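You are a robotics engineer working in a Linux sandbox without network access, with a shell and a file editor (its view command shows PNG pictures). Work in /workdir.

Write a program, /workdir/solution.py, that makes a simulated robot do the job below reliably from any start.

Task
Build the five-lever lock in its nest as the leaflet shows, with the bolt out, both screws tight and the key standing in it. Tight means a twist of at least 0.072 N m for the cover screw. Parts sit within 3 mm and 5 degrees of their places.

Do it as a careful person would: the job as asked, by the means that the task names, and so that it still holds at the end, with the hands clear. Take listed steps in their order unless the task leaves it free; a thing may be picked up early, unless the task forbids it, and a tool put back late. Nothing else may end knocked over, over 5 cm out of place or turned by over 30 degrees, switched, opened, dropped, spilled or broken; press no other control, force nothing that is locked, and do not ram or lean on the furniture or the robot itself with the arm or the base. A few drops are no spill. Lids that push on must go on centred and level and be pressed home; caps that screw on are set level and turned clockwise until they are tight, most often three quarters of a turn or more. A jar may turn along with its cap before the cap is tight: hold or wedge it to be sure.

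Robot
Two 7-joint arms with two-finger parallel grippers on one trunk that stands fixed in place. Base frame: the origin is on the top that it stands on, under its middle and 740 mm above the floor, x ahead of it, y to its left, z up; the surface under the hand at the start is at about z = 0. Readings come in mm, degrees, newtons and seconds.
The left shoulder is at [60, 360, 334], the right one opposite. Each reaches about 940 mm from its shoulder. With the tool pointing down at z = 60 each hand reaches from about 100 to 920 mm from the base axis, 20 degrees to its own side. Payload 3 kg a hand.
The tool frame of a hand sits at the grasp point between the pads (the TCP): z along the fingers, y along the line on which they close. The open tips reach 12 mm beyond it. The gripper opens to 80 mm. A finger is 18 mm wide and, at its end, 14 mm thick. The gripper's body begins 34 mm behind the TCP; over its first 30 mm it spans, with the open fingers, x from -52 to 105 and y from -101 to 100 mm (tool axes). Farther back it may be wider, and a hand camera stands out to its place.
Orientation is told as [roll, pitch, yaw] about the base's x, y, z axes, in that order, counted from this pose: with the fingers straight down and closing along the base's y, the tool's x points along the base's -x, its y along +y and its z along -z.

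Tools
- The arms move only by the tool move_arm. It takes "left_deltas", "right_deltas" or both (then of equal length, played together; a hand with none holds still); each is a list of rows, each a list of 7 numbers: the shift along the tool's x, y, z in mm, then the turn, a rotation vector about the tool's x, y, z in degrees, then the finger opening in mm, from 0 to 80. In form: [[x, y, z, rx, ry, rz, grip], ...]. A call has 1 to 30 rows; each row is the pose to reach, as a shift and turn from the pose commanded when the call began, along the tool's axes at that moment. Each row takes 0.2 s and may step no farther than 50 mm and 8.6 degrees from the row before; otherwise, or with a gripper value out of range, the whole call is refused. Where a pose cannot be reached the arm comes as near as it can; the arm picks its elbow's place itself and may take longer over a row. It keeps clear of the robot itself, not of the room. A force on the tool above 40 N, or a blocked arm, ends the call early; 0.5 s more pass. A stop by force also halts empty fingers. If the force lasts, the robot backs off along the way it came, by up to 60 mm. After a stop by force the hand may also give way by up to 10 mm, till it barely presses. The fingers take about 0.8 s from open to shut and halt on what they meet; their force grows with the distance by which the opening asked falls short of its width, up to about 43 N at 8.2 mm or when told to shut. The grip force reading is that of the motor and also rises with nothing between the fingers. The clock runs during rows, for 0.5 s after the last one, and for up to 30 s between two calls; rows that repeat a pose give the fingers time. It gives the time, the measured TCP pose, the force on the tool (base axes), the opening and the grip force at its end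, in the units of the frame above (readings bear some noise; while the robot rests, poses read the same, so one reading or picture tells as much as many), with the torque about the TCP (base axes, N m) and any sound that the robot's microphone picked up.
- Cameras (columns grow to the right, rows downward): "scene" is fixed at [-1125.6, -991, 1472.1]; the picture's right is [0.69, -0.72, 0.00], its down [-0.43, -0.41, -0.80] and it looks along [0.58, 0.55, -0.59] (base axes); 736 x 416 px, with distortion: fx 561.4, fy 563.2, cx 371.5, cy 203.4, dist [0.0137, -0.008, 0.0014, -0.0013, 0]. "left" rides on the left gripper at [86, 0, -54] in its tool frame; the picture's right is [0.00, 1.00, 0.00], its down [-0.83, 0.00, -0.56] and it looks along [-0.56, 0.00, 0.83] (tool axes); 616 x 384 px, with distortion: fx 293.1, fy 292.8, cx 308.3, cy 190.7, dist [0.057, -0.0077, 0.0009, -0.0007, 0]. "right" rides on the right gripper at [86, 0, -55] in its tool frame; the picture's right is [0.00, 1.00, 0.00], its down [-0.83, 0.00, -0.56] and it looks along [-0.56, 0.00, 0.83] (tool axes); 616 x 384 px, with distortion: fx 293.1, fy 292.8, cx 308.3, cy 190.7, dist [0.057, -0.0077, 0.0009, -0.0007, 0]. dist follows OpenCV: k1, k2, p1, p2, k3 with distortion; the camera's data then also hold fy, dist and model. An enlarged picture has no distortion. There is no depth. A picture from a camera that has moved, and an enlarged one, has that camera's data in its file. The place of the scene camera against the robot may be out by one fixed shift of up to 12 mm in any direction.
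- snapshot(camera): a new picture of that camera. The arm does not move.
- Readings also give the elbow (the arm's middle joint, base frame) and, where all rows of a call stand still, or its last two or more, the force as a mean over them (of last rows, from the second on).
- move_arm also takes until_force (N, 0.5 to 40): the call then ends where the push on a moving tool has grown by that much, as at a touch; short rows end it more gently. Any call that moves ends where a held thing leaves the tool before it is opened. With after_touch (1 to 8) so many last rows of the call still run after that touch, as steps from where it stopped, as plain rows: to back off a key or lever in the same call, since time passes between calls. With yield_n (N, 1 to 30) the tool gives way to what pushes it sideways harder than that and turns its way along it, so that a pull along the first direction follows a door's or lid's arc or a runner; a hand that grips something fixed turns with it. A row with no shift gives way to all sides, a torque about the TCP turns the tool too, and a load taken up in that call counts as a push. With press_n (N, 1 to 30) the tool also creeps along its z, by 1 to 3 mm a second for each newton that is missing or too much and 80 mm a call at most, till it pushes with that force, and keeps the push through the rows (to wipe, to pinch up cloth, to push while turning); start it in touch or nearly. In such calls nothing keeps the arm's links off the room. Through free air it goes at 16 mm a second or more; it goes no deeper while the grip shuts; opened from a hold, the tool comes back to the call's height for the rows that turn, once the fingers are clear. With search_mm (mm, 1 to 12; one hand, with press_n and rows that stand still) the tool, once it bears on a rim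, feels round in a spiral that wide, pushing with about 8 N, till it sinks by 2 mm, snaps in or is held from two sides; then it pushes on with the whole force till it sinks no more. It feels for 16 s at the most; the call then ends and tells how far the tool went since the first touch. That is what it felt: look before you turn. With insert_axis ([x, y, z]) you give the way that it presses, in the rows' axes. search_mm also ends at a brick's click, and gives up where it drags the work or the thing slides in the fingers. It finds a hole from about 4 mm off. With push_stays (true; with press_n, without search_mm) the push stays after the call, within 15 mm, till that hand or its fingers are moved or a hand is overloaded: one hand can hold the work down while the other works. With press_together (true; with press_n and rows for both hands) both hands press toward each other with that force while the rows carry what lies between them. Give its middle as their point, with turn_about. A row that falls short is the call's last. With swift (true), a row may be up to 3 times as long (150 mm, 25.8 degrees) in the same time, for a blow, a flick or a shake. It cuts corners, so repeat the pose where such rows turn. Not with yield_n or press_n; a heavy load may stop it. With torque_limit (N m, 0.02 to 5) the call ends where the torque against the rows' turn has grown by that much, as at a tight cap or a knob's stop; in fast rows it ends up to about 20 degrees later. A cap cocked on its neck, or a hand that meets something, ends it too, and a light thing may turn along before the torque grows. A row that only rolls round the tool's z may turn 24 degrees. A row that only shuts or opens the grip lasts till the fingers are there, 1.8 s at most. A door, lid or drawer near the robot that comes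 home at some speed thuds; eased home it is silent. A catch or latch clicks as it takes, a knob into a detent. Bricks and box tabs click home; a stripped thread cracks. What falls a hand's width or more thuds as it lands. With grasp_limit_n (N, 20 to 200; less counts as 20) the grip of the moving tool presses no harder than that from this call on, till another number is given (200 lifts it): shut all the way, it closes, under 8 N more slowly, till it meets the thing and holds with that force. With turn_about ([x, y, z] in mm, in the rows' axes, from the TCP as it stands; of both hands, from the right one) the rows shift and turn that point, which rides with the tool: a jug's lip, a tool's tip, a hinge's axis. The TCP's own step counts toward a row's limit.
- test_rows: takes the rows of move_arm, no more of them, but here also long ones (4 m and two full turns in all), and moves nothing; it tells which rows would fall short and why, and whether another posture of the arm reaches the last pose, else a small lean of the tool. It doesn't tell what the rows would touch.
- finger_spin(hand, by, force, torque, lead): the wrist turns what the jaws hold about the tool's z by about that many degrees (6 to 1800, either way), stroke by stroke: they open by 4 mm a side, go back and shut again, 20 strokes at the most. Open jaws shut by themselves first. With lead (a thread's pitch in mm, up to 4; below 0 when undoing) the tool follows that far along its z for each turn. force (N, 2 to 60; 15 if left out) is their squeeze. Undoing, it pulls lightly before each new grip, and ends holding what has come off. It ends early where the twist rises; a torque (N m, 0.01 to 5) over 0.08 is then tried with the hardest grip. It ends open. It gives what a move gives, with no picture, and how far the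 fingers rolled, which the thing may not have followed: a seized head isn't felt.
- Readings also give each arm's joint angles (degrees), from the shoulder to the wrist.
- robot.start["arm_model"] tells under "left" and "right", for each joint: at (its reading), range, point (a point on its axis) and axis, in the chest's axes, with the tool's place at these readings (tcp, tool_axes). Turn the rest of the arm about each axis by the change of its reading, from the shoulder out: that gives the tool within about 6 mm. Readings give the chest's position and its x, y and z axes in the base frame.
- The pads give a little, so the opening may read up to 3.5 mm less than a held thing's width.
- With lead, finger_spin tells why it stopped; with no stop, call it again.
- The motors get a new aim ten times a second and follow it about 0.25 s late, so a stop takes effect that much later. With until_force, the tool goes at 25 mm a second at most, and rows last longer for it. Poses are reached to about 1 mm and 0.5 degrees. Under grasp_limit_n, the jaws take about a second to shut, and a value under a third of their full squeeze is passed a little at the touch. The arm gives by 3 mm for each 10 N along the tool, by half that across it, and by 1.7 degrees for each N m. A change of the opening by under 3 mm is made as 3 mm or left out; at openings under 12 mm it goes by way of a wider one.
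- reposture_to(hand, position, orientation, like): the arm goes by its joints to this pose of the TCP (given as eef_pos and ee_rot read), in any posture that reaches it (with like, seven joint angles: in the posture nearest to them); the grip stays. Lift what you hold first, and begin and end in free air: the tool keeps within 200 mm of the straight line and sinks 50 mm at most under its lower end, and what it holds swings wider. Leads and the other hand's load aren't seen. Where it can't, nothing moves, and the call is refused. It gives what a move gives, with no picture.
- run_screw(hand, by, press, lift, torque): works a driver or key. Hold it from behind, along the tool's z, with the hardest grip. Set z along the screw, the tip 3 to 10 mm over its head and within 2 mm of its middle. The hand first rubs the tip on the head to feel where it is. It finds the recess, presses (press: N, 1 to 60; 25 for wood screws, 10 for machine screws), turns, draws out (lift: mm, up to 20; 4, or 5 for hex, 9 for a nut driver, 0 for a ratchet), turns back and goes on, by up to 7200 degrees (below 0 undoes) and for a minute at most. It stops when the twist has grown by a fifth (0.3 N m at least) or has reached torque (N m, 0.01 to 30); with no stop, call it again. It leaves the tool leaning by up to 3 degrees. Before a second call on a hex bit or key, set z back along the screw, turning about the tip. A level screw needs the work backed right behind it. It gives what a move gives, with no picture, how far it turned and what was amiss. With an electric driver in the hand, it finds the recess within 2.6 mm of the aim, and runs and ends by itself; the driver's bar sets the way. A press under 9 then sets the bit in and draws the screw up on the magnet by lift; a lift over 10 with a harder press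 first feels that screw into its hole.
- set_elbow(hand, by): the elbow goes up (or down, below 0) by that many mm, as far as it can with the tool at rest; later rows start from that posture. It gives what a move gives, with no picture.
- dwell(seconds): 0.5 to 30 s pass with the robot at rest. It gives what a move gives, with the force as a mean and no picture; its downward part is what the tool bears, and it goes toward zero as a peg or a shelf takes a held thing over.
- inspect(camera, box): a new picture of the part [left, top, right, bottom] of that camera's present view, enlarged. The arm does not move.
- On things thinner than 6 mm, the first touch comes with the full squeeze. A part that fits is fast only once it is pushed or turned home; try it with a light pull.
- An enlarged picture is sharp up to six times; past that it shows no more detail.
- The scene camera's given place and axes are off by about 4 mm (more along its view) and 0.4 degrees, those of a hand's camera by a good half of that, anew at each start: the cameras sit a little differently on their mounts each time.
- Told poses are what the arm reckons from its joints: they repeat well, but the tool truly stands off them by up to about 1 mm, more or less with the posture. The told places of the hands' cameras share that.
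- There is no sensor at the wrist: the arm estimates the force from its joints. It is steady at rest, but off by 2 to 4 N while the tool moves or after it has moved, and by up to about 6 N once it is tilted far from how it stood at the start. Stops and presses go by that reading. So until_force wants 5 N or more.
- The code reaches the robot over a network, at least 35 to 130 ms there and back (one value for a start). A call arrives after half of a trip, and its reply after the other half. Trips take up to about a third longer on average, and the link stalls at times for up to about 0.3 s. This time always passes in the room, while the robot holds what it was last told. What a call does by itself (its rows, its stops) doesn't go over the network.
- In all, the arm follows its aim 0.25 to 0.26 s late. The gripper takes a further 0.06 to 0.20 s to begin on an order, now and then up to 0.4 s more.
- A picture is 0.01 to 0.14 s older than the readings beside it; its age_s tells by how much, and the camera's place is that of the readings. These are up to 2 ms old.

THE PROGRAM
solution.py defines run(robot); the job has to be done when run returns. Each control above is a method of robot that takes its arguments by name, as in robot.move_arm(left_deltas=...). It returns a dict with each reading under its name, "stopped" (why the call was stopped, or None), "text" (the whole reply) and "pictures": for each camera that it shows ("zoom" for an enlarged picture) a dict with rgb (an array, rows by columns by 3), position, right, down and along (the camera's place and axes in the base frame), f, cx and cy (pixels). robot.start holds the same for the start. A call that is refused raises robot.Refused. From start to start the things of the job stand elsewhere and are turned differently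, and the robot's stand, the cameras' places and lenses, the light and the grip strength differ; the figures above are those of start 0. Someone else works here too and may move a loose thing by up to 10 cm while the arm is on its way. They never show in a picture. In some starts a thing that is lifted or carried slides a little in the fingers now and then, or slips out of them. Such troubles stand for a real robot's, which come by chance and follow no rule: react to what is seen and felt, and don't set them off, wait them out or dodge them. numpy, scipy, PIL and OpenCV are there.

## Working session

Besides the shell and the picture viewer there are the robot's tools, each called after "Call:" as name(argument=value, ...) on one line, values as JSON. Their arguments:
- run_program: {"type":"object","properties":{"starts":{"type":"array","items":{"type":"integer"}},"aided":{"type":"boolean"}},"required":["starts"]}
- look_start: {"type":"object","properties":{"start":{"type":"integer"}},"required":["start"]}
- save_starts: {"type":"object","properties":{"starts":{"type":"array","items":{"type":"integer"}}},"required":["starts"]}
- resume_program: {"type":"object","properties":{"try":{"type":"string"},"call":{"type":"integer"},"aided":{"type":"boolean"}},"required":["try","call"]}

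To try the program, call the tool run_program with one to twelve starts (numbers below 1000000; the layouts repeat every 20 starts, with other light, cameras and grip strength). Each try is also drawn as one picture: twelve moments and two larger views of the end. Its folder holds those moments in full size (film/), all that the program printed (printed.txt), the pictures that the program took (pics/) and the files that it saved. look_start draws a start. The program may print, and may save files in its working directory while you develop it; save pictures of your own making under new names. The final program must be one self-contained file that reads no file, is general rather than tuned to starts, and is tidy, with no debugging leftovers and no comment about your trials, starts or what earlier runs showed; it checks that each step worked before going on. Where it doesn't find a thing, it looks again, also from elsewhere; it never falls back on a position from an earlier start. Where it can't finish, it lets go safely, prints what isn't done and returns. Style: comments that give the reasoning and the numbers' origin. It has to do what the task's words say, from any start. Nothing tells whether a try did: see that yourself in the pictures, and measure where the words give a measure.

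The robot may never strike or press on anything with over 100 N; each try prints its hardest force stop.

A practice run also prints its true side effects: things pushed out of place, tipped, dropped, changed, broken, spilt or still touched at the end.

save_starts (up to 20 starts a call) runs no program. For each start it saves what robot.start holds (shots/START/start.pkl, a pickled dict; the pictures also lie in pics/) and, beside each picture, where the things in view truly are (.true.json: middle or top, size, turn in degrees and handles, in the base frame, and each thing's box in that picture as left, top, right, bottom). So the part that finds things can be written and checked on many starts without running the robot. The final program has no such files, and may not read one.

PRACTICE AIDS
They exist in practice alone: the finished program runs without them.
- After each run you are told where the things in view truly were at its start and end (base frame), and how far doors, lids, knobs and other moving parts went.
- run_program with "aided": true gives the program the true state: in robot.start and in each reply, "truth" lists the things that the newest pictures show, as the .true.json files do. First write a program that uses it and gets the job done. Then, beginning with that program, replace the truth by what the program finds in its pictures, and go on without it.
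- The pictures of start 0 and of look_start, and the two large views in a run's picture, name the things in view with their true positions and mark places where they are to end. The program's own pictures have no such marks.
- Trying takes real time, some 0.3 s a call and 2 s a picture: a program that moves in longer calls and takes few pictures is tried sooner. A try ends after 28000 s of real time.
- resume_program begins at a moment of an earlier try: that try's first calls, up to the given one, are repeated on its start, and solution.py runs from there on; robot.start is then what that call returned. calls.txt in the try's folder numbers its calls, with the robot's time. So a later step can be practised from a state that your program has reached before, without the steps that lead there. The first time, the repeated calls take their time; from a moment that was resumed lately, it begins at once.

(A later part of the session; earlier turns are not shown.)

Call:
run_program(starts=[261,263,264,266,269,272,273,275,276,278,279,297])

```text
start 261: the program ran to its end; ended at 763 s after 568 calls; force stops 0; side effects: none; picture: runs/074_start261/film.png
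truly, at the start (base frame, mm): deadbolt middle [372.0, -292.0, 9.0], turned -58.0 degrees; red-dot lever middle [310.0, 298.0, 13.0], turned 2.0 degrees; green-dot lever middle [310.0, 467.0, 13.0], turned -3.0 degrees; white-dot lever middle [310.0, 241.0, 13.0], turned 1.0 degrees; blue-dot lever middle [310.0, 413.0, 13.0], turned -1.0 degrees; black-dot lever middle [310.0, 354.0, 13.0], turned 3.0 degrees; keyhole curtain middle [164.0, 197.0, 9.0], turned 74.0 degrees; lock cover middle [57.0, -175.0, 7.0], turned 55.0 degrees; lever key middle [266.0, -273.0, 41.0], turned -90.0 degrees; yellow screwdriver middle [446.0, -92.0, 15.0], turned -91.0 degrees; leaflet middle [552.0, 240.0, 133.0], turned -91.0 degrees; stock carton middle [650.0, -340.0, 45.0], turned -95.0 degrees; lock case middle [303.0, 98.0, 20.0], turned -90.0 degrees
truly, at the end (base frame, mm): deadbolt middle [315.0, 113.0, 20.0], turned -90.0 degrees; lock cover middle [303.0, 98.0, 37.0], turned -90.0 degrees; lever key middle [284.0, 97.0, 49.0], turned -90.0 degrees; cover screw middle [334.0, 51.0, 28.0], turned -100.0 degrees; cover screw middle [272.0, 145.0, 28.0], turned -39.0 degrees; lock case middle [303.0, 98.0, 20.0], turned -90.0 degrees; leaflet middle [552.0, 240.0, 133.0], turned -91.0 degrees; yellow screwdriver middle [446.0, -92.0, 15.0], turned -91.0 degrees; steel stool middle [200.0, 150.0, -415.0], turned 110.0 degrees
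truly, parts that move: white box inner wall turns from 90 (shut) to 0 (open) degrees: -0 at the start, -0 to -0 on the way, -0 at the end; white box wall top turns from 90 (shut) to 0 (open) degrees: -0 at the start, -0 to -0 on the way, -0 at the end; white box front wall turns from 90 (shut) to 0 (open) degrees: -0 at the start, -0 to -0 on the way, -0 at the end
done: put in the bolt
done: put in the red lever
done: put in the green lever
done: put in the white lever
done: put in the blue lever
done: put in the black lever
done: put in the curtain
done: put in the cover
the first screw does not look seated
done: put in the first screw
done: put in the second screw
done: tighten the first screw
done: tighten the second screw
the key is not where it was
done: put in the key
done: check the bolt

start 263: the program ran to its end; ended at 1002 s after 689 calls; force stops 1, the hardest at 40 N; side effects: none; picture: runs/074_start263/film.png
truly, at the start (base frame, mm): deadbolt middle [381.0, -195.0, 9.0], turned -128.0 degrees; red-dot lever middle [310.0, 298.0, 13.0], turned 2.0 degrees; green-dot lever middle [310.0, 467.0, 13.0], turned -3.0 degrees; white-dot lever middle [310.0, 241.0, 13.0], turned 1.0 degrees; blue-dot lever middle [310.0, 413.0, 13.0], turned -1.0 degrees; black-dot lever middle [310.0, 354.0, 13.0], turned 3.0 degrees; keyhole curtain middle [323.0, -31.0, 9.0], turned -118.0 degrees; lock cover middle [172.0, -69.0, 7.0], turned -131.0 degrees; lever key middle [266.0, -273.0, 41.0], turned -90.0 degrees; cover screw middle [205.0, 99.0, 4.0], turned -148.0 degrees; cover screw middle [292.0, -64.0, 4.0], turned 162.0 degrees; leaflet middle [537.0, 337.0, 133.0], turned -87.0 degrees; yellow screwdriver middle [577.0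, -5.0, 15.0], turned -90.0 degrees; stock carton middle [650.0, -340.0, 45.0], turned -95.0 degrees; lock case middle [303.0, 98.0, 20.0], turned -90.0 degrees
truly, at the end (base frame, mm): deadbolt middle [316.0, 112.0, 20.0], turned -90.0 degrees; lock cover middle [304.0, 97.0, 37.0], turned -90.0 degrees; lever key middle [285.0, 97.0, 49.0], turned -88.0 degrees; cover screw middle [334.0, 51.0, 28.0], turned -98.0 degrees; cover screw middle [272.0, 145.0, 28.0], turned 165.0 degrees; lock case middle [303.0, 98.0, 20.0], turned -90.0 degrees; leaflet middle [537.0, 337.0, 133.0], turned -87.0 degrees
done: put in the bolt
done: put in the red lever
done: put in the green lever
done: put in the white lever
done: put in the blue lever
done: put in the black lever
done: put in the curtain
the cover is not where it was
the cover slipped out of the fingers
done: put in the cover
the first screw slipped out of the fingers
done: put in the first screw
done: put in the second screw
done: tighten the first screw
done: tighten the second screw
the key does not go into its place
done: put in the key
done: check the bolt

start 264: the program ran to its end; ended at 759 s after 533 calls; force stops 0; side effects: none; picture: runs/074_start264/film.png
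truly, at the start (base frame, mm): deadbolt middle [143.0, -145.0, 9.0], turned 130.0 degrees; red-dot lever middle [310.0, 248.0, 13.0], turned 2.0 degrees; green-dot lever middle [310.0, 418.0, 13.0], turned -3.0 degrees; white-dot lever middle [307.0, 188.0, 13.0], turned -8.0 degrees; blue-dot lever middle [310.0, 363.0, 13.0], turned -1.0 degrees; black-dot lever middle [310.0, 304.0, 13.0], turned 3.0 degrees; keyhole curtain middle [242.0, -149.0, 9.0], turned 49.0 degrees; lock cover middle [415.0, -338.0, 7.0], turned 59.0 degrees; lever key middle [266.0, -323.0, 41.0], turned -90.0 degrees; cover screw middle [250.0, -84.0, 3.0], turned -50.0 degrees; cover screw middle [386.0, -191.0, 3.0], turned -53.0 degrees; leaflet middle [607.0, 198.0, 133.0], turned -85.0 degrees; yellow screwdriver middle [448.0, -125.0, 15.0], turned -89.0 degrees; stock carton middle [650.0, -390.0, 45.0], turned -95.0 degrees; lock case middle [303.0, 48.0, 20.0], turned -90.0 degrees
truly, at the end (base frame, mm): deadbolt middle [315.0, 64.0, 20.0], turned -90.0 degrees; lock cover middle [303.0, 49.0, 37.0], turned -90.0 degrees; lever key middle [284.0, 48.0, 49.0], turned -89.0 degrees; lock case middle [303.0, 48.0, 20.0], turned -90.0 degrees; yellow screwdriver middle [448.0, -125.0, 15.0], turned -89.0 degrees; leaflet middle [607.0, 198.0, 133.0], turned -85.0 degrees; white box inner wall middle [353.0, -816.0, 2.0], turned to -0.0 degrees (shut 90.0, open 0.0); white box wall top middle [353.0, -845.0, 2.0], turned to -0.0 degrees (shut 90.0, open 0.0); white box front wall middle [353.0, -875.0, 2.0], turned to -0.0 degrees (shut 90.0, open 0.0); white box right front ear middle [240.0, -876.0, 2.0], turned to -0.0 degrees (shut 90.0, open 0.0); white box left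 front ear middle [466.0, -876.0, 2.0], turned to -0.0 degrees (shut 90.0, open 0.0)
truly, parts that move: white box inner wall turns from 90 (shut) to 0 (open) degrees: -0 at the start, -0 to -0 on the way, -0 at the end; white box wall top turns from 90 (shut) to 0 (open) degrees: -0 at the start, -0 to -0 on the way, -0 at the end; white box front wall turns from 90 (shut) to 0 (open) degrees: -0 at the start, -0 to -0 on the way, -0 at the end; white box right front ear turns from 90 (shut) to 0 (open) degrees: -0 at the start, -0 to -0 on the way, -0 at the end; white box left front ear turns from 90 (shut) to 0 (open) degrees: -0 at the start, -0 to -0 on the way, -0 at the end
done: put in the bolt
done: put in the red lever
done: put in the green lever
done: put in the white lever
done: put in the blue lever
done: put in the black lever
done: put in the curtain
the cover slipped out of the fingers
done: put in the cover
done: put in the first screw
done: put in the second screw
done: tighten the first screw
done: tighten the second screw
done: put in the key
done: check the bolt

start 266: the program ran to its end; ended at 902 s after 606 calls; force stops 0; side effects: none; picture: runs/074_start266/film.png
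truly, at the start (base frame, mm): deadbolt middle [421.0, 89.0, 9.0], turned -145.0 degrees; red-dot lever middle [310.0, 248.0, 13.0], turned 2.0 degrees; green-dot lever middle [310.0, 418.0, 13.0], turned -3.0 degrees; white-dot lever middle [310.0, 191.0, 13.0], turned 1.0 degrees; blue-dot lever middle [310.0, 363.0, 13.0], turned -1.0 degrees; black-dot lever middle [310.0, 304.0, 13.0], turned 3.0 degrees; keyhole curtain middle [148.0, -11.0, 9.0], turned 159.0 degrees; lock cover middle [289.0, -139.0, 7.0], turned -173.0 degrees; lever key middle [266.0, -323.0, 41.0], turned -90.0 degrees; cover screw middle [319.0, -108.0, 6.0], turned -167.0 degrees; cover screw middle [211.0, -201.0, 3.0], turned -49.0 degrees; leaflet middle [606.0, 211.0, 133.0], turned -85.0 degrees; yellow screwdriver middle [466.0, -146.0, 15.0], turned -93.0 degrees; stock carton middle [650.0, -390.0, 45.0], turned -95.0 degrees; lock case middle [303.0, 48.0, 20.0], turned -90.0 degrees
truly, at the end (base frame, mm): deadbolt middle [315.0, 63.0, 20.0], turned -90.0 degrees; lock cover middle [303.0, 47.0, 37.0], turned -90.0 degrees; lever key middle [283.0, 47.0, 49.0], turned -88.0 degrees; cover screw middle [272.0, 95.0, 28.0], turned -16.0 degrees; lock case middle [303.0, 48.0, 20.0], turned -90.0 degrees; yellow screwdriver middle [466.0, -146.0, 15.0], turned -93.0 degrees; leaflet middle [606.0, 211.0, 133.0], turned -85.0 degrees; white box wall top middle [353.0, -845.0, 2.0], turned to -0.0 degrees (shut 90.0, open 0.0); white box inner wall middle [353.0, -816.0, 2.0], turned to -0.0 degrees (shut 90.0, open 0.0); white box front wall middle [353.0, -875.0, 2.0], turned to -0.0 degrees (shut 90.0, open 0.0); white box right front ear middle [240.0, -876.0, 2.0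], turned to -0.0 degrees (shut 90.0, open 0.0); white box left front ear middle [466.0, -876.0, 2.0], turned to -0.0 degrees (shut 90.0, open 0.0)
truly, parts that move: white box wall top turns from 90 (shut) to 0 (open) degrees: -0 at the start, -0 to -0 on the way, -0 at the end; white box inner wall turns from 90 (shut) to 0 (open) degrees: -0 at the start, -0 to -0 on the way, -0 at the end; white box front wall turns from 90 (shut) to 0 (open) degrees: -0 at the start, -0 to -0 on the way, -0 at the end; white box right front ear turns from 90 (shut) to 0 (open) degrees: -0 at the start, -0 to -0 on the way, -0 at the end; white box left front ear turns from 90 (shut) to 0 (open) degrees: -0 at the start, -0 to -0 on the way, -0 at the end
done: put in the bolt
done: put in the red lever
done: put in the green lever
done: put in the white lever
done: put in the blue lever
done: put in the black lever
done: put in the curtain
the cover slipped out of the fingers
done: put in the cover
the first screw slipped out of the fingers
done: put in the first screw
done: put in the second screw
done: tighten the first screw
done: tighten the second screw
done: put in the key
done: check the bolt

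start 269: the program ran to its end; ended at 838 s after 538 calls; force stops 0; side effects: none; picture: runs/074_start269/film.png
truly, at the start (base frame, mm): deadbolt middle [60.0, -202.0, 9.0], turned -178.0 degrees; red-dot lever middle [310.0, 348.0, 13.0], turned 2.0 degrees; green-dot lever middle [310.0, 518.0, 13.0], turned -3.0 degrees; white-dot lever middle [310.0, 291.0, 13.0], turned 1.0 degrees; blue-dot lever middle [310.0, 463.0, 13.0], turned -1.0 degrees; black-dot lever middle [310.0, 404.0, 13.0], turned 3.0 degrees; keyhole curtain middle [415.0, 72.0, 9.0], turned -64.0 degrees; lock cover middle [130.0, 31.0, 7.0], turned 139.0 degrees; lever key middle [266.0, -223.0, 41.0], turned -90.0 degrees; cover screw middle [385.0, 71.0, 3.0], turned 17.0 degrees; leaflet middle [581.0, 359.0, 133.0], turned -90.0 degrees; yellow screwdriver middle [515.0, 3.0, 15.0], turned -77.0 degrees; stock carton middle [650.0, -290.0, 45.0], turned -95.0 degrees; lock case middle [303.0, 148.0, 20.0], turned -90.0 degrees
truly, at the end (base frame, mm): deadbolt middle [315.0, 163.0, 20.0], turned -91.0 degrees; keyhole curtain middle [282.0, 147.0, 20.0], turned -90.0 degrees; lock cover middle [303.0, 148.0, 37.0], turned -90.0 degrees; lever key middle [284.0, 147.0, 49.0], turned -90.0 degrees; cover screw middle [334.0, 101.0, 28.0], turned 161.0 degrees; cover screw middle [272.0, 195.0, 28.0], turned 179.0 degrees; lock case middle [303.0, 148.0, 20.0], turned -90.0 degrees; yellow screwdriver middle [515.0, 3.0, 15.0], turned -77.0 degrees; leaflet middle [581.0, 359.0, 133.0], turned -90.0 degrees; steel stool middle [200.0, 200.0, -415.0], turned 110.0 degrees
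truly, parts that move: white box right side turns from 90 (shut) to 0 (open) degrees: -0 at the start, -0 to -0 on the way, -0 at the end
done: put in the bolt
done: put in the red lever
done: put in the green lever
done: put in the white lever
done: put in the blue lever
done: put in the black lever
done: put in the curtain
done: put in the cover
the first screw is not where it was
the first screw does not look seated
done: put in the first screw
done: put in the second screw
done: tighten the first screw
done: tighten the second screw
done: put in the key
done: check the bolt

start 272: the program ran to its end; ended at 714 s after 513 calls; force stops 0; side effects: none; picture: runs/074_start272/film.png
truly, at the start (base frame, mm): deadbolt middle [333.0, -145.0, 9.0], turned 158.0 degrees; red-dot lever middle [310.0, 298.0, 13.0], turned 2.0 degrees; green-dot lever middle [310.0, 467.0, 13.0], turned -3.0 degrees; white-dot lever middle [310.0, 241.0, 13.0], turned 1.0 degrees; blue-dot lever middle [310.0, 413.0, 13.0], turned -1.0 degrees; black-dot lever middle [310.0, 354.0, 13.0], turned 3.0 degrees; keyhole curtain middle [82.0, -143.0, 9.0], turned -119.0 degrees; lock cover middle [373.0, -266.0, 7.0], turned -106.0 degrees; lever key middle [266.0, -273.0, 41.0], turned -90.0 degrees; leaflet middle [545.0, 307.0, 133.0], turned -76.0 degrees; stock carton middle [650.0, -340.0, 45.0], turned -95.0 degrees; yellow screwdriver middle [481.0, -116.0, 15.0], turned -84.0 degrees
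truly, at the end (base frame, mm): deadbolt middle [315.0, 114.0, 20.0], turned -90.0 degrees; lock cover middle [304.0, 98.0, 37.0], turned -90.0 degrees; lever key middle [284.0, 97.0, 49.0], turned -91.0 degrees; cover screw middle [334.0, 51.0, 28.0], turned 110.0 degrees; cover screw middle [272.0, 145.0, 28.0], turned -96.0 degrees; lock case middle [303.0, 98.0, 20.0], turned -90.0 degrees; yellow screwdriver middle [481.0, -116.0, 15.0], turned -84.0 degrees; leaflet middle [545.0, 307.0, 133.0], turned -76.0 degrees
truly, parts that move: white box front wall turns from 90 (shut) to 0 (open) degrees: -0 at the start, -0 to -0 on the way, -0 at the end; white box inner wall turns from 90 (shut) to 0 (open) degrees: -0 at the start, -0 to -0 on the way, -0 at the end
done: put in the bolt
done: put in the red lever
done: put in the green lever
done: put in the white lever
done: put in the blue lever
done: put in the black lever
done: put in the curtain
done: put in the cover
done: put in the first screw
done: put in the second screw
done: tighten the first screw
done: tighten the second screw
the key is not where it was
done: put in the key
done: check the bolt

start 273: the program ran to its end; ended at 908 s after 621 calls; force stops 0; side effects: none; picture: runs/074_start273/film.png
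truly, at the start (base frame, mm): deadbolt middle [256.0, -80.0, 9.0], turned -105.0 degrees; red-dot lever middle [307.0, 299.0, 13.0], turned -1.0 degrees; green-dot lever middle [310.0, 468.0, 13.0], turned -3.0 degrees; white-dot lever middle [309.0, 238.0, 13.0], turned 7.0 degrees; blue-dot lever middle [310.0, 413.0, 13.0], turned -1.0 degrees; black-dot lever middle [310.0, 354.0, 13.0], turned 3.0 degrees; keyhole curtain middle [202.0, 200.0, 9.0], turned -86.0 degrees; lock cover middle [380.0, -62.0, 7.0], turned -81.0 degrees; lever key middle [266.0, -273.0, 41.0], turned -90.0 degrees; cover screw middle [240.0, -359.0, 4.0], turned -106.0 degrees; cover screw middle [268.0, -34.0, 22.0], turned -61.0 degrees; leaflet middle [509.0, 328.0, 133.0], turned -88.0 degrees; yellow screwdriver middle [544.0, -65.0, 15.0], turned -66.0 degrees; stock carton middle [650.0, -340.0, 45.0], turned -95.0 degrees; lock case middle [303.0, 98.0, 20.0], turned -90.0 degrees
truly, at the end (base frame, mm): deadbolt middle [315.0, 113.0, 20.0], turned -90.0 degrees; lock cover middle [303.0, 97.0, 37.0], turned -90.0 degrees; lever key middle [284.0, 97.0, 49.0], turned -90.0 degrees; cover screw middle [272.0, 145.0, 28.0], turned -104.0 degrees; cover screw middle [334.0, 51.0, 28.0], turned -67.0 degrees; lock case middle [303.0, 98.0, 20.0], turned -90.0 degrees; yellow screwdriver middle [544.0, -65.0, 15.0], turned -66.0 degrees; leaflet middle [509.0, 328.0, 133.0], turned -88.0 degrees
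done: put in the bolt
done: put in the red lever
done: put in the green lever
done: put in the white lever
done: put in the blue lever
done: put in the black lever
done: put in the curtain
the cover does not look seated
done: put in the cover
done: put in the first screw
done: put in the second screw
done: tighten the first screw
done: tighten the second screw
done: put in the key
done: check the bolt

start 275: the program ran to its end; ended at 873 s after 618 calls; force stops 0; side effects: none; picture: runs/074_start275/film.png
truly, at the start (base frame, mm): deadbolt middle [193.0, -95.0, 9.0], turned 15.0 degrees; red-dot lever middle [310.0, 298.0, 13.0], turned 2.0 degrees; green-dot lever middle [310.0, 468.0, 13.0], turned -3.0 degrees; white-dot lever middle [310.0, 241.0, 13.0], turned 1.0 degrees; blue-dot lever middle [310.0, 413.0, 13.0], turned -1.0 degrees; black-dot lever middle [310.0, 354.0, 13.0], turned 3.0 degrees; keyhole curtain middle [399.0, 290.0, 9.0], turned 115.0 degrees; lock cover middle [370.0, -61.0, 7.0], turned -102.0 degrees; lever key middle [266.0, -273.0, 41.0], turned -90.0 degrees; cover screw middle [171.0, -18.0, 4.0], turned -7.0 degrees; cover screw middle [414.0, -26.0, 4.0], turned 72.0 degrees; yellow screwdriver middle [528.0, -34.0, 15.0], turned -88.0 degrees; leaflet middle [598.0, 327.0, 133.0], turned -97.0 degrees; lock case middle [303.0, 98.0, 20.0], turned -90.0 degrees
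truly, at the end (base frame, mm): deadbolt middle [315.0, 113.0, 20.0], turned -90.0 degrees; keyhole curtain middle [282.0, 97.0, 20.0], turned -91.0 degrees; lock cover middle [303.0, 98.0, 37.0], turned -90.0 degrees; lever key middle [284.0, 97.0, 49.0], turned -90.0 degrees; cover screw middle [334.0, 51.0, 28.0], turned -179.0 degrees; cover screw middle [272.0, 145.0, 28.0], turned 4.0 degrees; lock case middle [303.0, 98.0, 20.0], turned -90.0 degrees; yellow screwdriver middle [528.0, -34.0, 15.0], turned -88.0 degrees; leaflet middle [598.0, 327.0, 133.0], turned -97.0 degrees
done: put in the bolt
done: put in the red lever
done: put in the green lever
done: put in the white lever
done: put in the blue lever
done: put in the black lever
done: put in the curtain
done: put in the cover
the first screw is not where it was
done: put in the first screw
done: put in the second screw
done: tighten the first screw
done: tighten the second screw
the key is not where it was
done: put in the key
done: check the bolt

start 276: the program ran to its end; ended at 996 s after 670 calls; force stops 0; side effects: none; picture: runs/074_start276/film.png
truly, at the start (base frame, mm): deadbolt middle [151.0, -233.0, 9.0], turned -26.0 degrees; red-dot lever middle [310.0, 248.0, 13.0], turned 2.0 degrees; green-dot lever middle [310.0, 417.0, 13.0], turned -3.0 degrees; white-dot lever middle [306.0, 191.0, 13.0], turned 2.0 degrees; blue-dot lever middle [310.0, 363.0, 13.0], turned -1.0 degrees; black-dot lever middle [310.0, 304.0, 13.0], turned 3.0 degrees; keyhole curtain middle [134.0, -56.0, 9.0], turned 47.0 degrees; lock cover middle [358.0, -234.0, 7.0], turned -61.0 degrees; lever key middle [266.0, -323.0, 41.0], turned -90.0 degrees; leaflet middle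 [576.0, 303.0, 133.0], turned -106.0 degrees; yellow screwdriver middle [511.0, -82.0, 15.0], turned -69.0 degrees; stock carton middle [650.0, -390.0, 45.0], turned -95.0 degrees; lock case middle [303.0, 48.0, 20.0], turned -90.0 degrees
truly, at the end (base frame, mm): deadbolt middle [315.0, 63.0, 20.0], turned -90.0 degrees; lock cover middle [303.0, 48.0, 37.0], turned -90.0 degrees; lever key middle [284.0, 47.0, 49.0], turned -88.0 degrees; lock case middle [303.0, 48.0, 20.0], turned -90.0 degrees; yellow screwdriver middle [511.0, -82.0, 15.0], turned -69.0 degrees; leaflet middle [576.0, 303.0, 133.0], turned -106.0 degrees; white box inner wall middle [353.0, -816.0, 2.0], turned to -0.0 degrees (shut 90.0, open 0.0); white box wall top middle [353.0, -845.0, 2.0], turned to -0.0 degrees (shut 90.0, open 0.0); white box front wall middle [353.0, -875.0, 2.0], turned to -0.0 degrees (shut 90.0, open 0.0); white box right front ear middle [240.0, -876.0, 2.0], turned to -0.0 degrees (shut 90.0, open 0.0); white box left front ear middle [466.0, -876.0, 2.0], turned to -0.0 degrees (shut 90.0, open 0.0)
truly, parts that move: white box inner wall turns from 90 (shut) to 0 (open) degrees: -0 at the start, -0 to -0 on the way, -0 at the end; white box wall top turns from 90 (shut) to 0 (open) degrees: -0 at the start, -0 to -0 on the way, -0 at the end; white box front wall turns from 90 (shut) to 0 (open) degrees: -0 at the start, -0 to -0 on the way, -0 at the end; white box left front ear turns from 90 (shut) to 0 (open) degrees: -0 at the start, -0 to -0 on the way, -0 at the end; white box right front ear turns from 90 (shut) to 0 (open) degrees: -0 at the start, -0 to -0 on the way, -0 at the end
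done: put in the bolt
done: put in the red lever
done: put in the green lever
done: put in the white lever
done: put in the blue lever
done: put in the black lever
done: put in the curtain
done: put in the cover
the first screw lies another way round
done: put in the first screw
done: put in the second screw
done: tighten the first screw
done: tighten the second screw
done: put in the key
done: check the bolt

start 278: the program ran to its end; ended at 739 s after 516 calls; force stops 0; side effects: none; picture: runs/074_start278/film.png
truly, at the start (base frame, mm): deadbolt middle [174.0, -70.0, 9.0], turned 2.0 degrees; red-dot lever middle [310.0, 248.0, 13.0], turned 2.0 degrees; green-dot lever middle [310.0, 418.0, 13.0], turned -3.0 degrees; white-dot lever middle [317.0, 186.0, 13.0], turned 0.0 degrees; blue-dot lever middle [310.0, 363.0, 13.0], turned -1.0 degrees; black-dot lever middle [310.0, 304.0, 13.0], turned 3.0 degrees; keyhole curtain middle [283.0, -67.0, 9.0], turned -18.0 degrees; lock cover middle [262.0, -165.0, 7.0], turned 89.0 degrees; lever key middle [266.0, -323.0, 41.0], turned -90.0 degrees; cover screw middle [234.0, -405.0, 4.0], turned 109.0 degrees; cover screw middle [187.0, 39.0, 4.0], turned 55.0 degrees; leaflet middle [546.0, 275.0, 133.0], turned -76.0 degrees; yellow screwdriver middle [508.0, -106.0, 15.0], turned -82.0 degrees; stock carton middle [650.0, -390.0, 45.0], turned -95.0 degrees; lock case middle [303.0, 48.0, 20.0], turned -90.0 degrees
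truly, at the end (base frame, mm): deadbolt middle [315.0, 63.0, 20.0], turned -90.0 degrees; lock cover middle [303.0, 48.0, 37.0], turned -90.0 degrees; lever key middle [284.0, 47.0, 49.0], turned -89.0 degrees; cover screw middle [272.0, 95.0, 28.0], turned 150.0 degrees; lock case middle [303.0, 48.0, 20.0], turned -90.0 degrees; yellow screwdriver middle [508.0, -106.0, 15.0], turned -82.0 degrees; leaflet middle [546.0, 275.0, 133.0], turned -76.0 degrees; white box inner wall middle [353.0, -816.0, 2.0], turned to -0.0 degrees (shut 90.0, open 0.0); white box wall top middle [353.0, -845.0, 2.0], turned to -0.0 degrees (shut 90.0, open 0.0); white box front wall middle [353.0, -875.0, 2.0], turned to -0.0 degrees (shut 90.0, open 0.0); white box right front ear middle [240.0, -876.0, 2.0], turned to -0.0 degrees (shut 90.0, open 0.0); white box left front ear middle [466.0, -876.0, 2.0], turned to -0.0 degrees (shut 90.0, open 0.0)
truly, parts that move: white box inner wall turns from 90 (shut) to 0 (open) degrees: -0 at the start, -0 to -0 on the way, -0 at the end; white box wall top turns from 90 (shut) to 0 (open) degrees: -0 at the start, -0 to -0 on the way, -0 at the end; white box front wall turns from 90 (shut) to 0 (open) degrees: -0 at the start, -0 to -0 on the way, -0 at the end; white box right front ear turns from 90 (shut) to 0 (open) degrees: -0 at the start, -0 to -0 on the way, -0 at the end; white box left front ear turns from 90 (shut) to 0 (open) degrees: -0 at the start, -0 to -0 on the way, -0 at the end
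the bolt slipped out of the fingers
done: put in the bolt
done: put in the red lever
done: put in the green lever
done: put in the white lever
done: put in the blue lever
done: put in the black lever
done: put in the curtain
done: put in the cover
done: put in the first screw
done: put in the second screw
done: tighten the first screw
done: tighten the second screw
done: put in the key
done: check the bolt

start 279: the program ran to its end; ended at 802 s after 524 calls; force stops 0; side effects: none; picture: runs/074_start279/film.png
truly, at the start (base frame, mm): deadbolt middle [151.0, -52.0, 9.0], turned -168.0 degrees; red-dot lever middle [310.0, 248.0, 13.0], turned 2.0 degrees; green-dot lever middle [310.0, 418.0, 13.0], turned -3.0 degrees; white-dot lever middle [310.0, 191.0, 13.0], turned 1.0 degrees; blue-dot lever middle [310.0, 363.0, 13.0], turned -1.0 degrees; black-dot lever middle [310.0, 304.0, 13.0], turned 3.0 degrees; keyhole curtain middle [393.0, -121.0, 9.0], turned -17.0 degrees; lock cover middle [302.0, -130.0, 7.0], turned 70.0 degrees; lever key middle [266.0, -323.0, 41.0], turned -90.0 degrees; cover screw middle [301.0, -219.0, 3.0], turned -54.0 degrees; yellow screwdriver middle [510.0, -170.0, 15.0], turned -98.0 degrees; leaflet middle [563.0, 204.0, 133.0], turned -86.0 degrees; stock carton middle [650.0, -390.0, 45.0], turned -95.0 degrees; lock case middle [303.0, 48.0, 20.0], turned -90.0 degrees
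truly, at the end (base frame, mm): deadbolt middle [316.0, 63.0, 20.0], turned -90.0 degrees; lock cover middle [304.0, 48.0, 37.0], turned -90.0 degrees; lever key middle [284.0, 47.0, 49.0], turned -89.0 degrees; lock case middle [303.0, 48.0, 20.0], turned -90.0 degrees; leaflet middle [563.0, 204.0, 133.0], turned -86.0 degrees; yellow screwdriver middle [510.0, -170.0, 15.0], turned -98.0 degrees; white box inner wall middle [353.0, -816.0, 2.0], turned to -0.0 degrees (shut 90.0, open 0.0); white box wall top middle [353.0, -845.0, 2.0], turned to -0.0 degrees (shut 90.0, open 0.0); white box front wall middle [353.0, -875.0, 2.0], turned to -0.0 degrees (shut 90.0, open 0.0); white box right front ear middle [240.0, -876.0, 2.0], turned to -0.0 degrees (shut 90.0, open 0.0); white box left front ear middle [466.0, -876.0, 2.0], turned to -0.0 degrees (shut 90.0, open 0.0)
truly, parts that move: white box inner wall turns from 90 (shut) to 0 (open) degrees: -0 at the start, -0 to -0 on the way, -0 at the end; white box front wall turns from 90 (shut) to 0 (open) degrees: -0 at the start, -0 to -0 on the way, -0 at the end; white box right front ear turns from 90 (shut) to 0 (open) degrees: -0 at the start, -0 to -0 on the way, -0 at the end; white box wall top turns from 90 (shut) to 0 (open) degrees: -0 at the start, -0 to -0 on the way, -0 at the end; white box left front ear turns from 90 (shut) to 0 (open) degrees: -0 at the start, -0 to -0 on the way, -0 at the end
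done: put in the bolt
done: put in the red lever
done: put in the green lever
done: put in the white lever
done: put in the blue lever
done: put in the black lever
done: put in the curtain
done: put in the cover
done: put in the first screw
done: put in the second screw
done: tighten the first screw
done: tighten the second screw
done: put in the key
done: check the bolt

start 297: the program ran to its end; ended at 1546 s after 856 calls; force stops 0; side effects: none; picture: runs/074_start297/film.png
truly, at the start (base frame, mm): deadbolt middle [98.0, -94.0, 9.0], turned 158.0 degrees; red-dot lever middle [310.0, 148.0, 13.0], turned 2.0 degrees; green-dot lever middle [310.0, 317.0, 13.0], turned -3.0 degrees; white-dot lever middle [310.0, 91.0, 13.0], turned 1.0 degrees; blue-dot lever middle [310.0, 263.0, 13.0], turned -1.0 degrees; black-dot lever middle [310.0, 204.0, 13.0], turned 3.0 degrees; keyhole curtain middle [404.0, -71.0, 9.0], turned -91.0 degrees; lock cover middle [339.0, -337.0, 7.0], turned -78.0 degrees; lever key middle [266.0, -423.0, 41.0], turned -90.0 degrees; cover screw middle [186.0, -366.0, 3.0], turned -72.0 degrees; cover screw middle [193.0, -165.0, 4.0], turned 119.0 degrees; yellow screwdriver middle [461.0, -238.0, 15.0], turned -97.0 degrees; leaflet middle [594.0, 120.0, 133.0], turned -98.0 degrees; stock carton middle [650.0, -490.0, 45.0], turned -95.0 degrees; lock case middle [303.0, -52.0, 20.0], turned -90.0 degrees
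truly, at the end (base frame, mm): deadbolt middle [316.0, -37.0, 20.0], turned -90.0 degrees; lock cover middle [303.0, -52.0, 37.0], turned -90.0 degrees; lever key middle [284.0, -53.0, 49.0], turned -90.0 degrees; cover screw middle [272.0, -5.0, 28.0], turned -157.0 degrees; cover screw middle [334.0, -99.0, 28.0], turned 97.0 degrees; lock case middle [303.0, -52.0, 20.0], turned -90.0 degrees; yellow screwdriver middle [461.0, -238.0, 15.0], turned -97.0 degrees; leaflet middle [594.0, 120.0, 133.0], turned -98.0 degrees
truly, parts that move: white box inner wall turns from 90 (shut) to 0 (open) degrees: -0 at the start, -0 to -0 on the way, -0 at the end; white box wall top turns from 90 (shut) to 0 (open) degrees: -0 at the start, -0 to -0 on the way, -0 at the end
done: put in the bolt
done: put in the red lever
done: put in the green lever
done: put in the white lever
done: put in the blue lever
done: put in the black lever
done: put in the curtain
done: put in the cover
done: put in the first screw
the second screw lies another way round
done: put in the second screw
done: tighten the first screw
done: tighten the second screw
done: put in the key
done: check the bolt
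```

```bash
cd /workdir && cmp solution.py dev/final_v2.py && echo same && cat dev/v.py && python3 dev/v.py 074
```

```text
same
import sys,re,glob,cv2,numpy as np
# compact check of whole tries: offsets seen after placing, screw checks, and the last view of each
ims=[]
for d in sorted(glob.glob('runs/%s_start*'%sys.argv[1])):
    try: L=open(d+'/log.txt').read().split('\n')
    except OSError: L=[]
    off={}
    for l in L:
        m=re.search(r'placed (.*) off \[(.*)\]',l)
        if m: v=np.array(m.group(2).split(),float); off[m.group(1).replace(' lever','')]='%.1f/%+.1f/%.0f'%(np.hypot(*v[:2]),v[2],np.linalg.norm(v[3:]))
    if L: print(d[5:],' '.join('%s %s'%kv for kv in off.items()),'| like',re.findall(r'likeness (\S+)','\n'.join(L)),'heads',[x.split()[2] for x in re.findall(r'head .* off \[(.*)\]','\n'.join(L))],'done',sum('>> done' in l for l in L))
    p=sorted(f for f in glob.glob(d+'/pics/*.png') if 'zoom' in f)
    im=cv2.imread(p[-2]); cv2.putText(im,d[5:],(5,20),0,0.6,(0,255,255),1); ims.append(cv2.resize(im,(616,384)))
while len(ims)%3: ims.append(ims[0]*0)
cv2.imwrite('dev/m.png',np.vstack([np.hstack(ims[i:i+3]) for i in range(0,len(ims),3)]))
```

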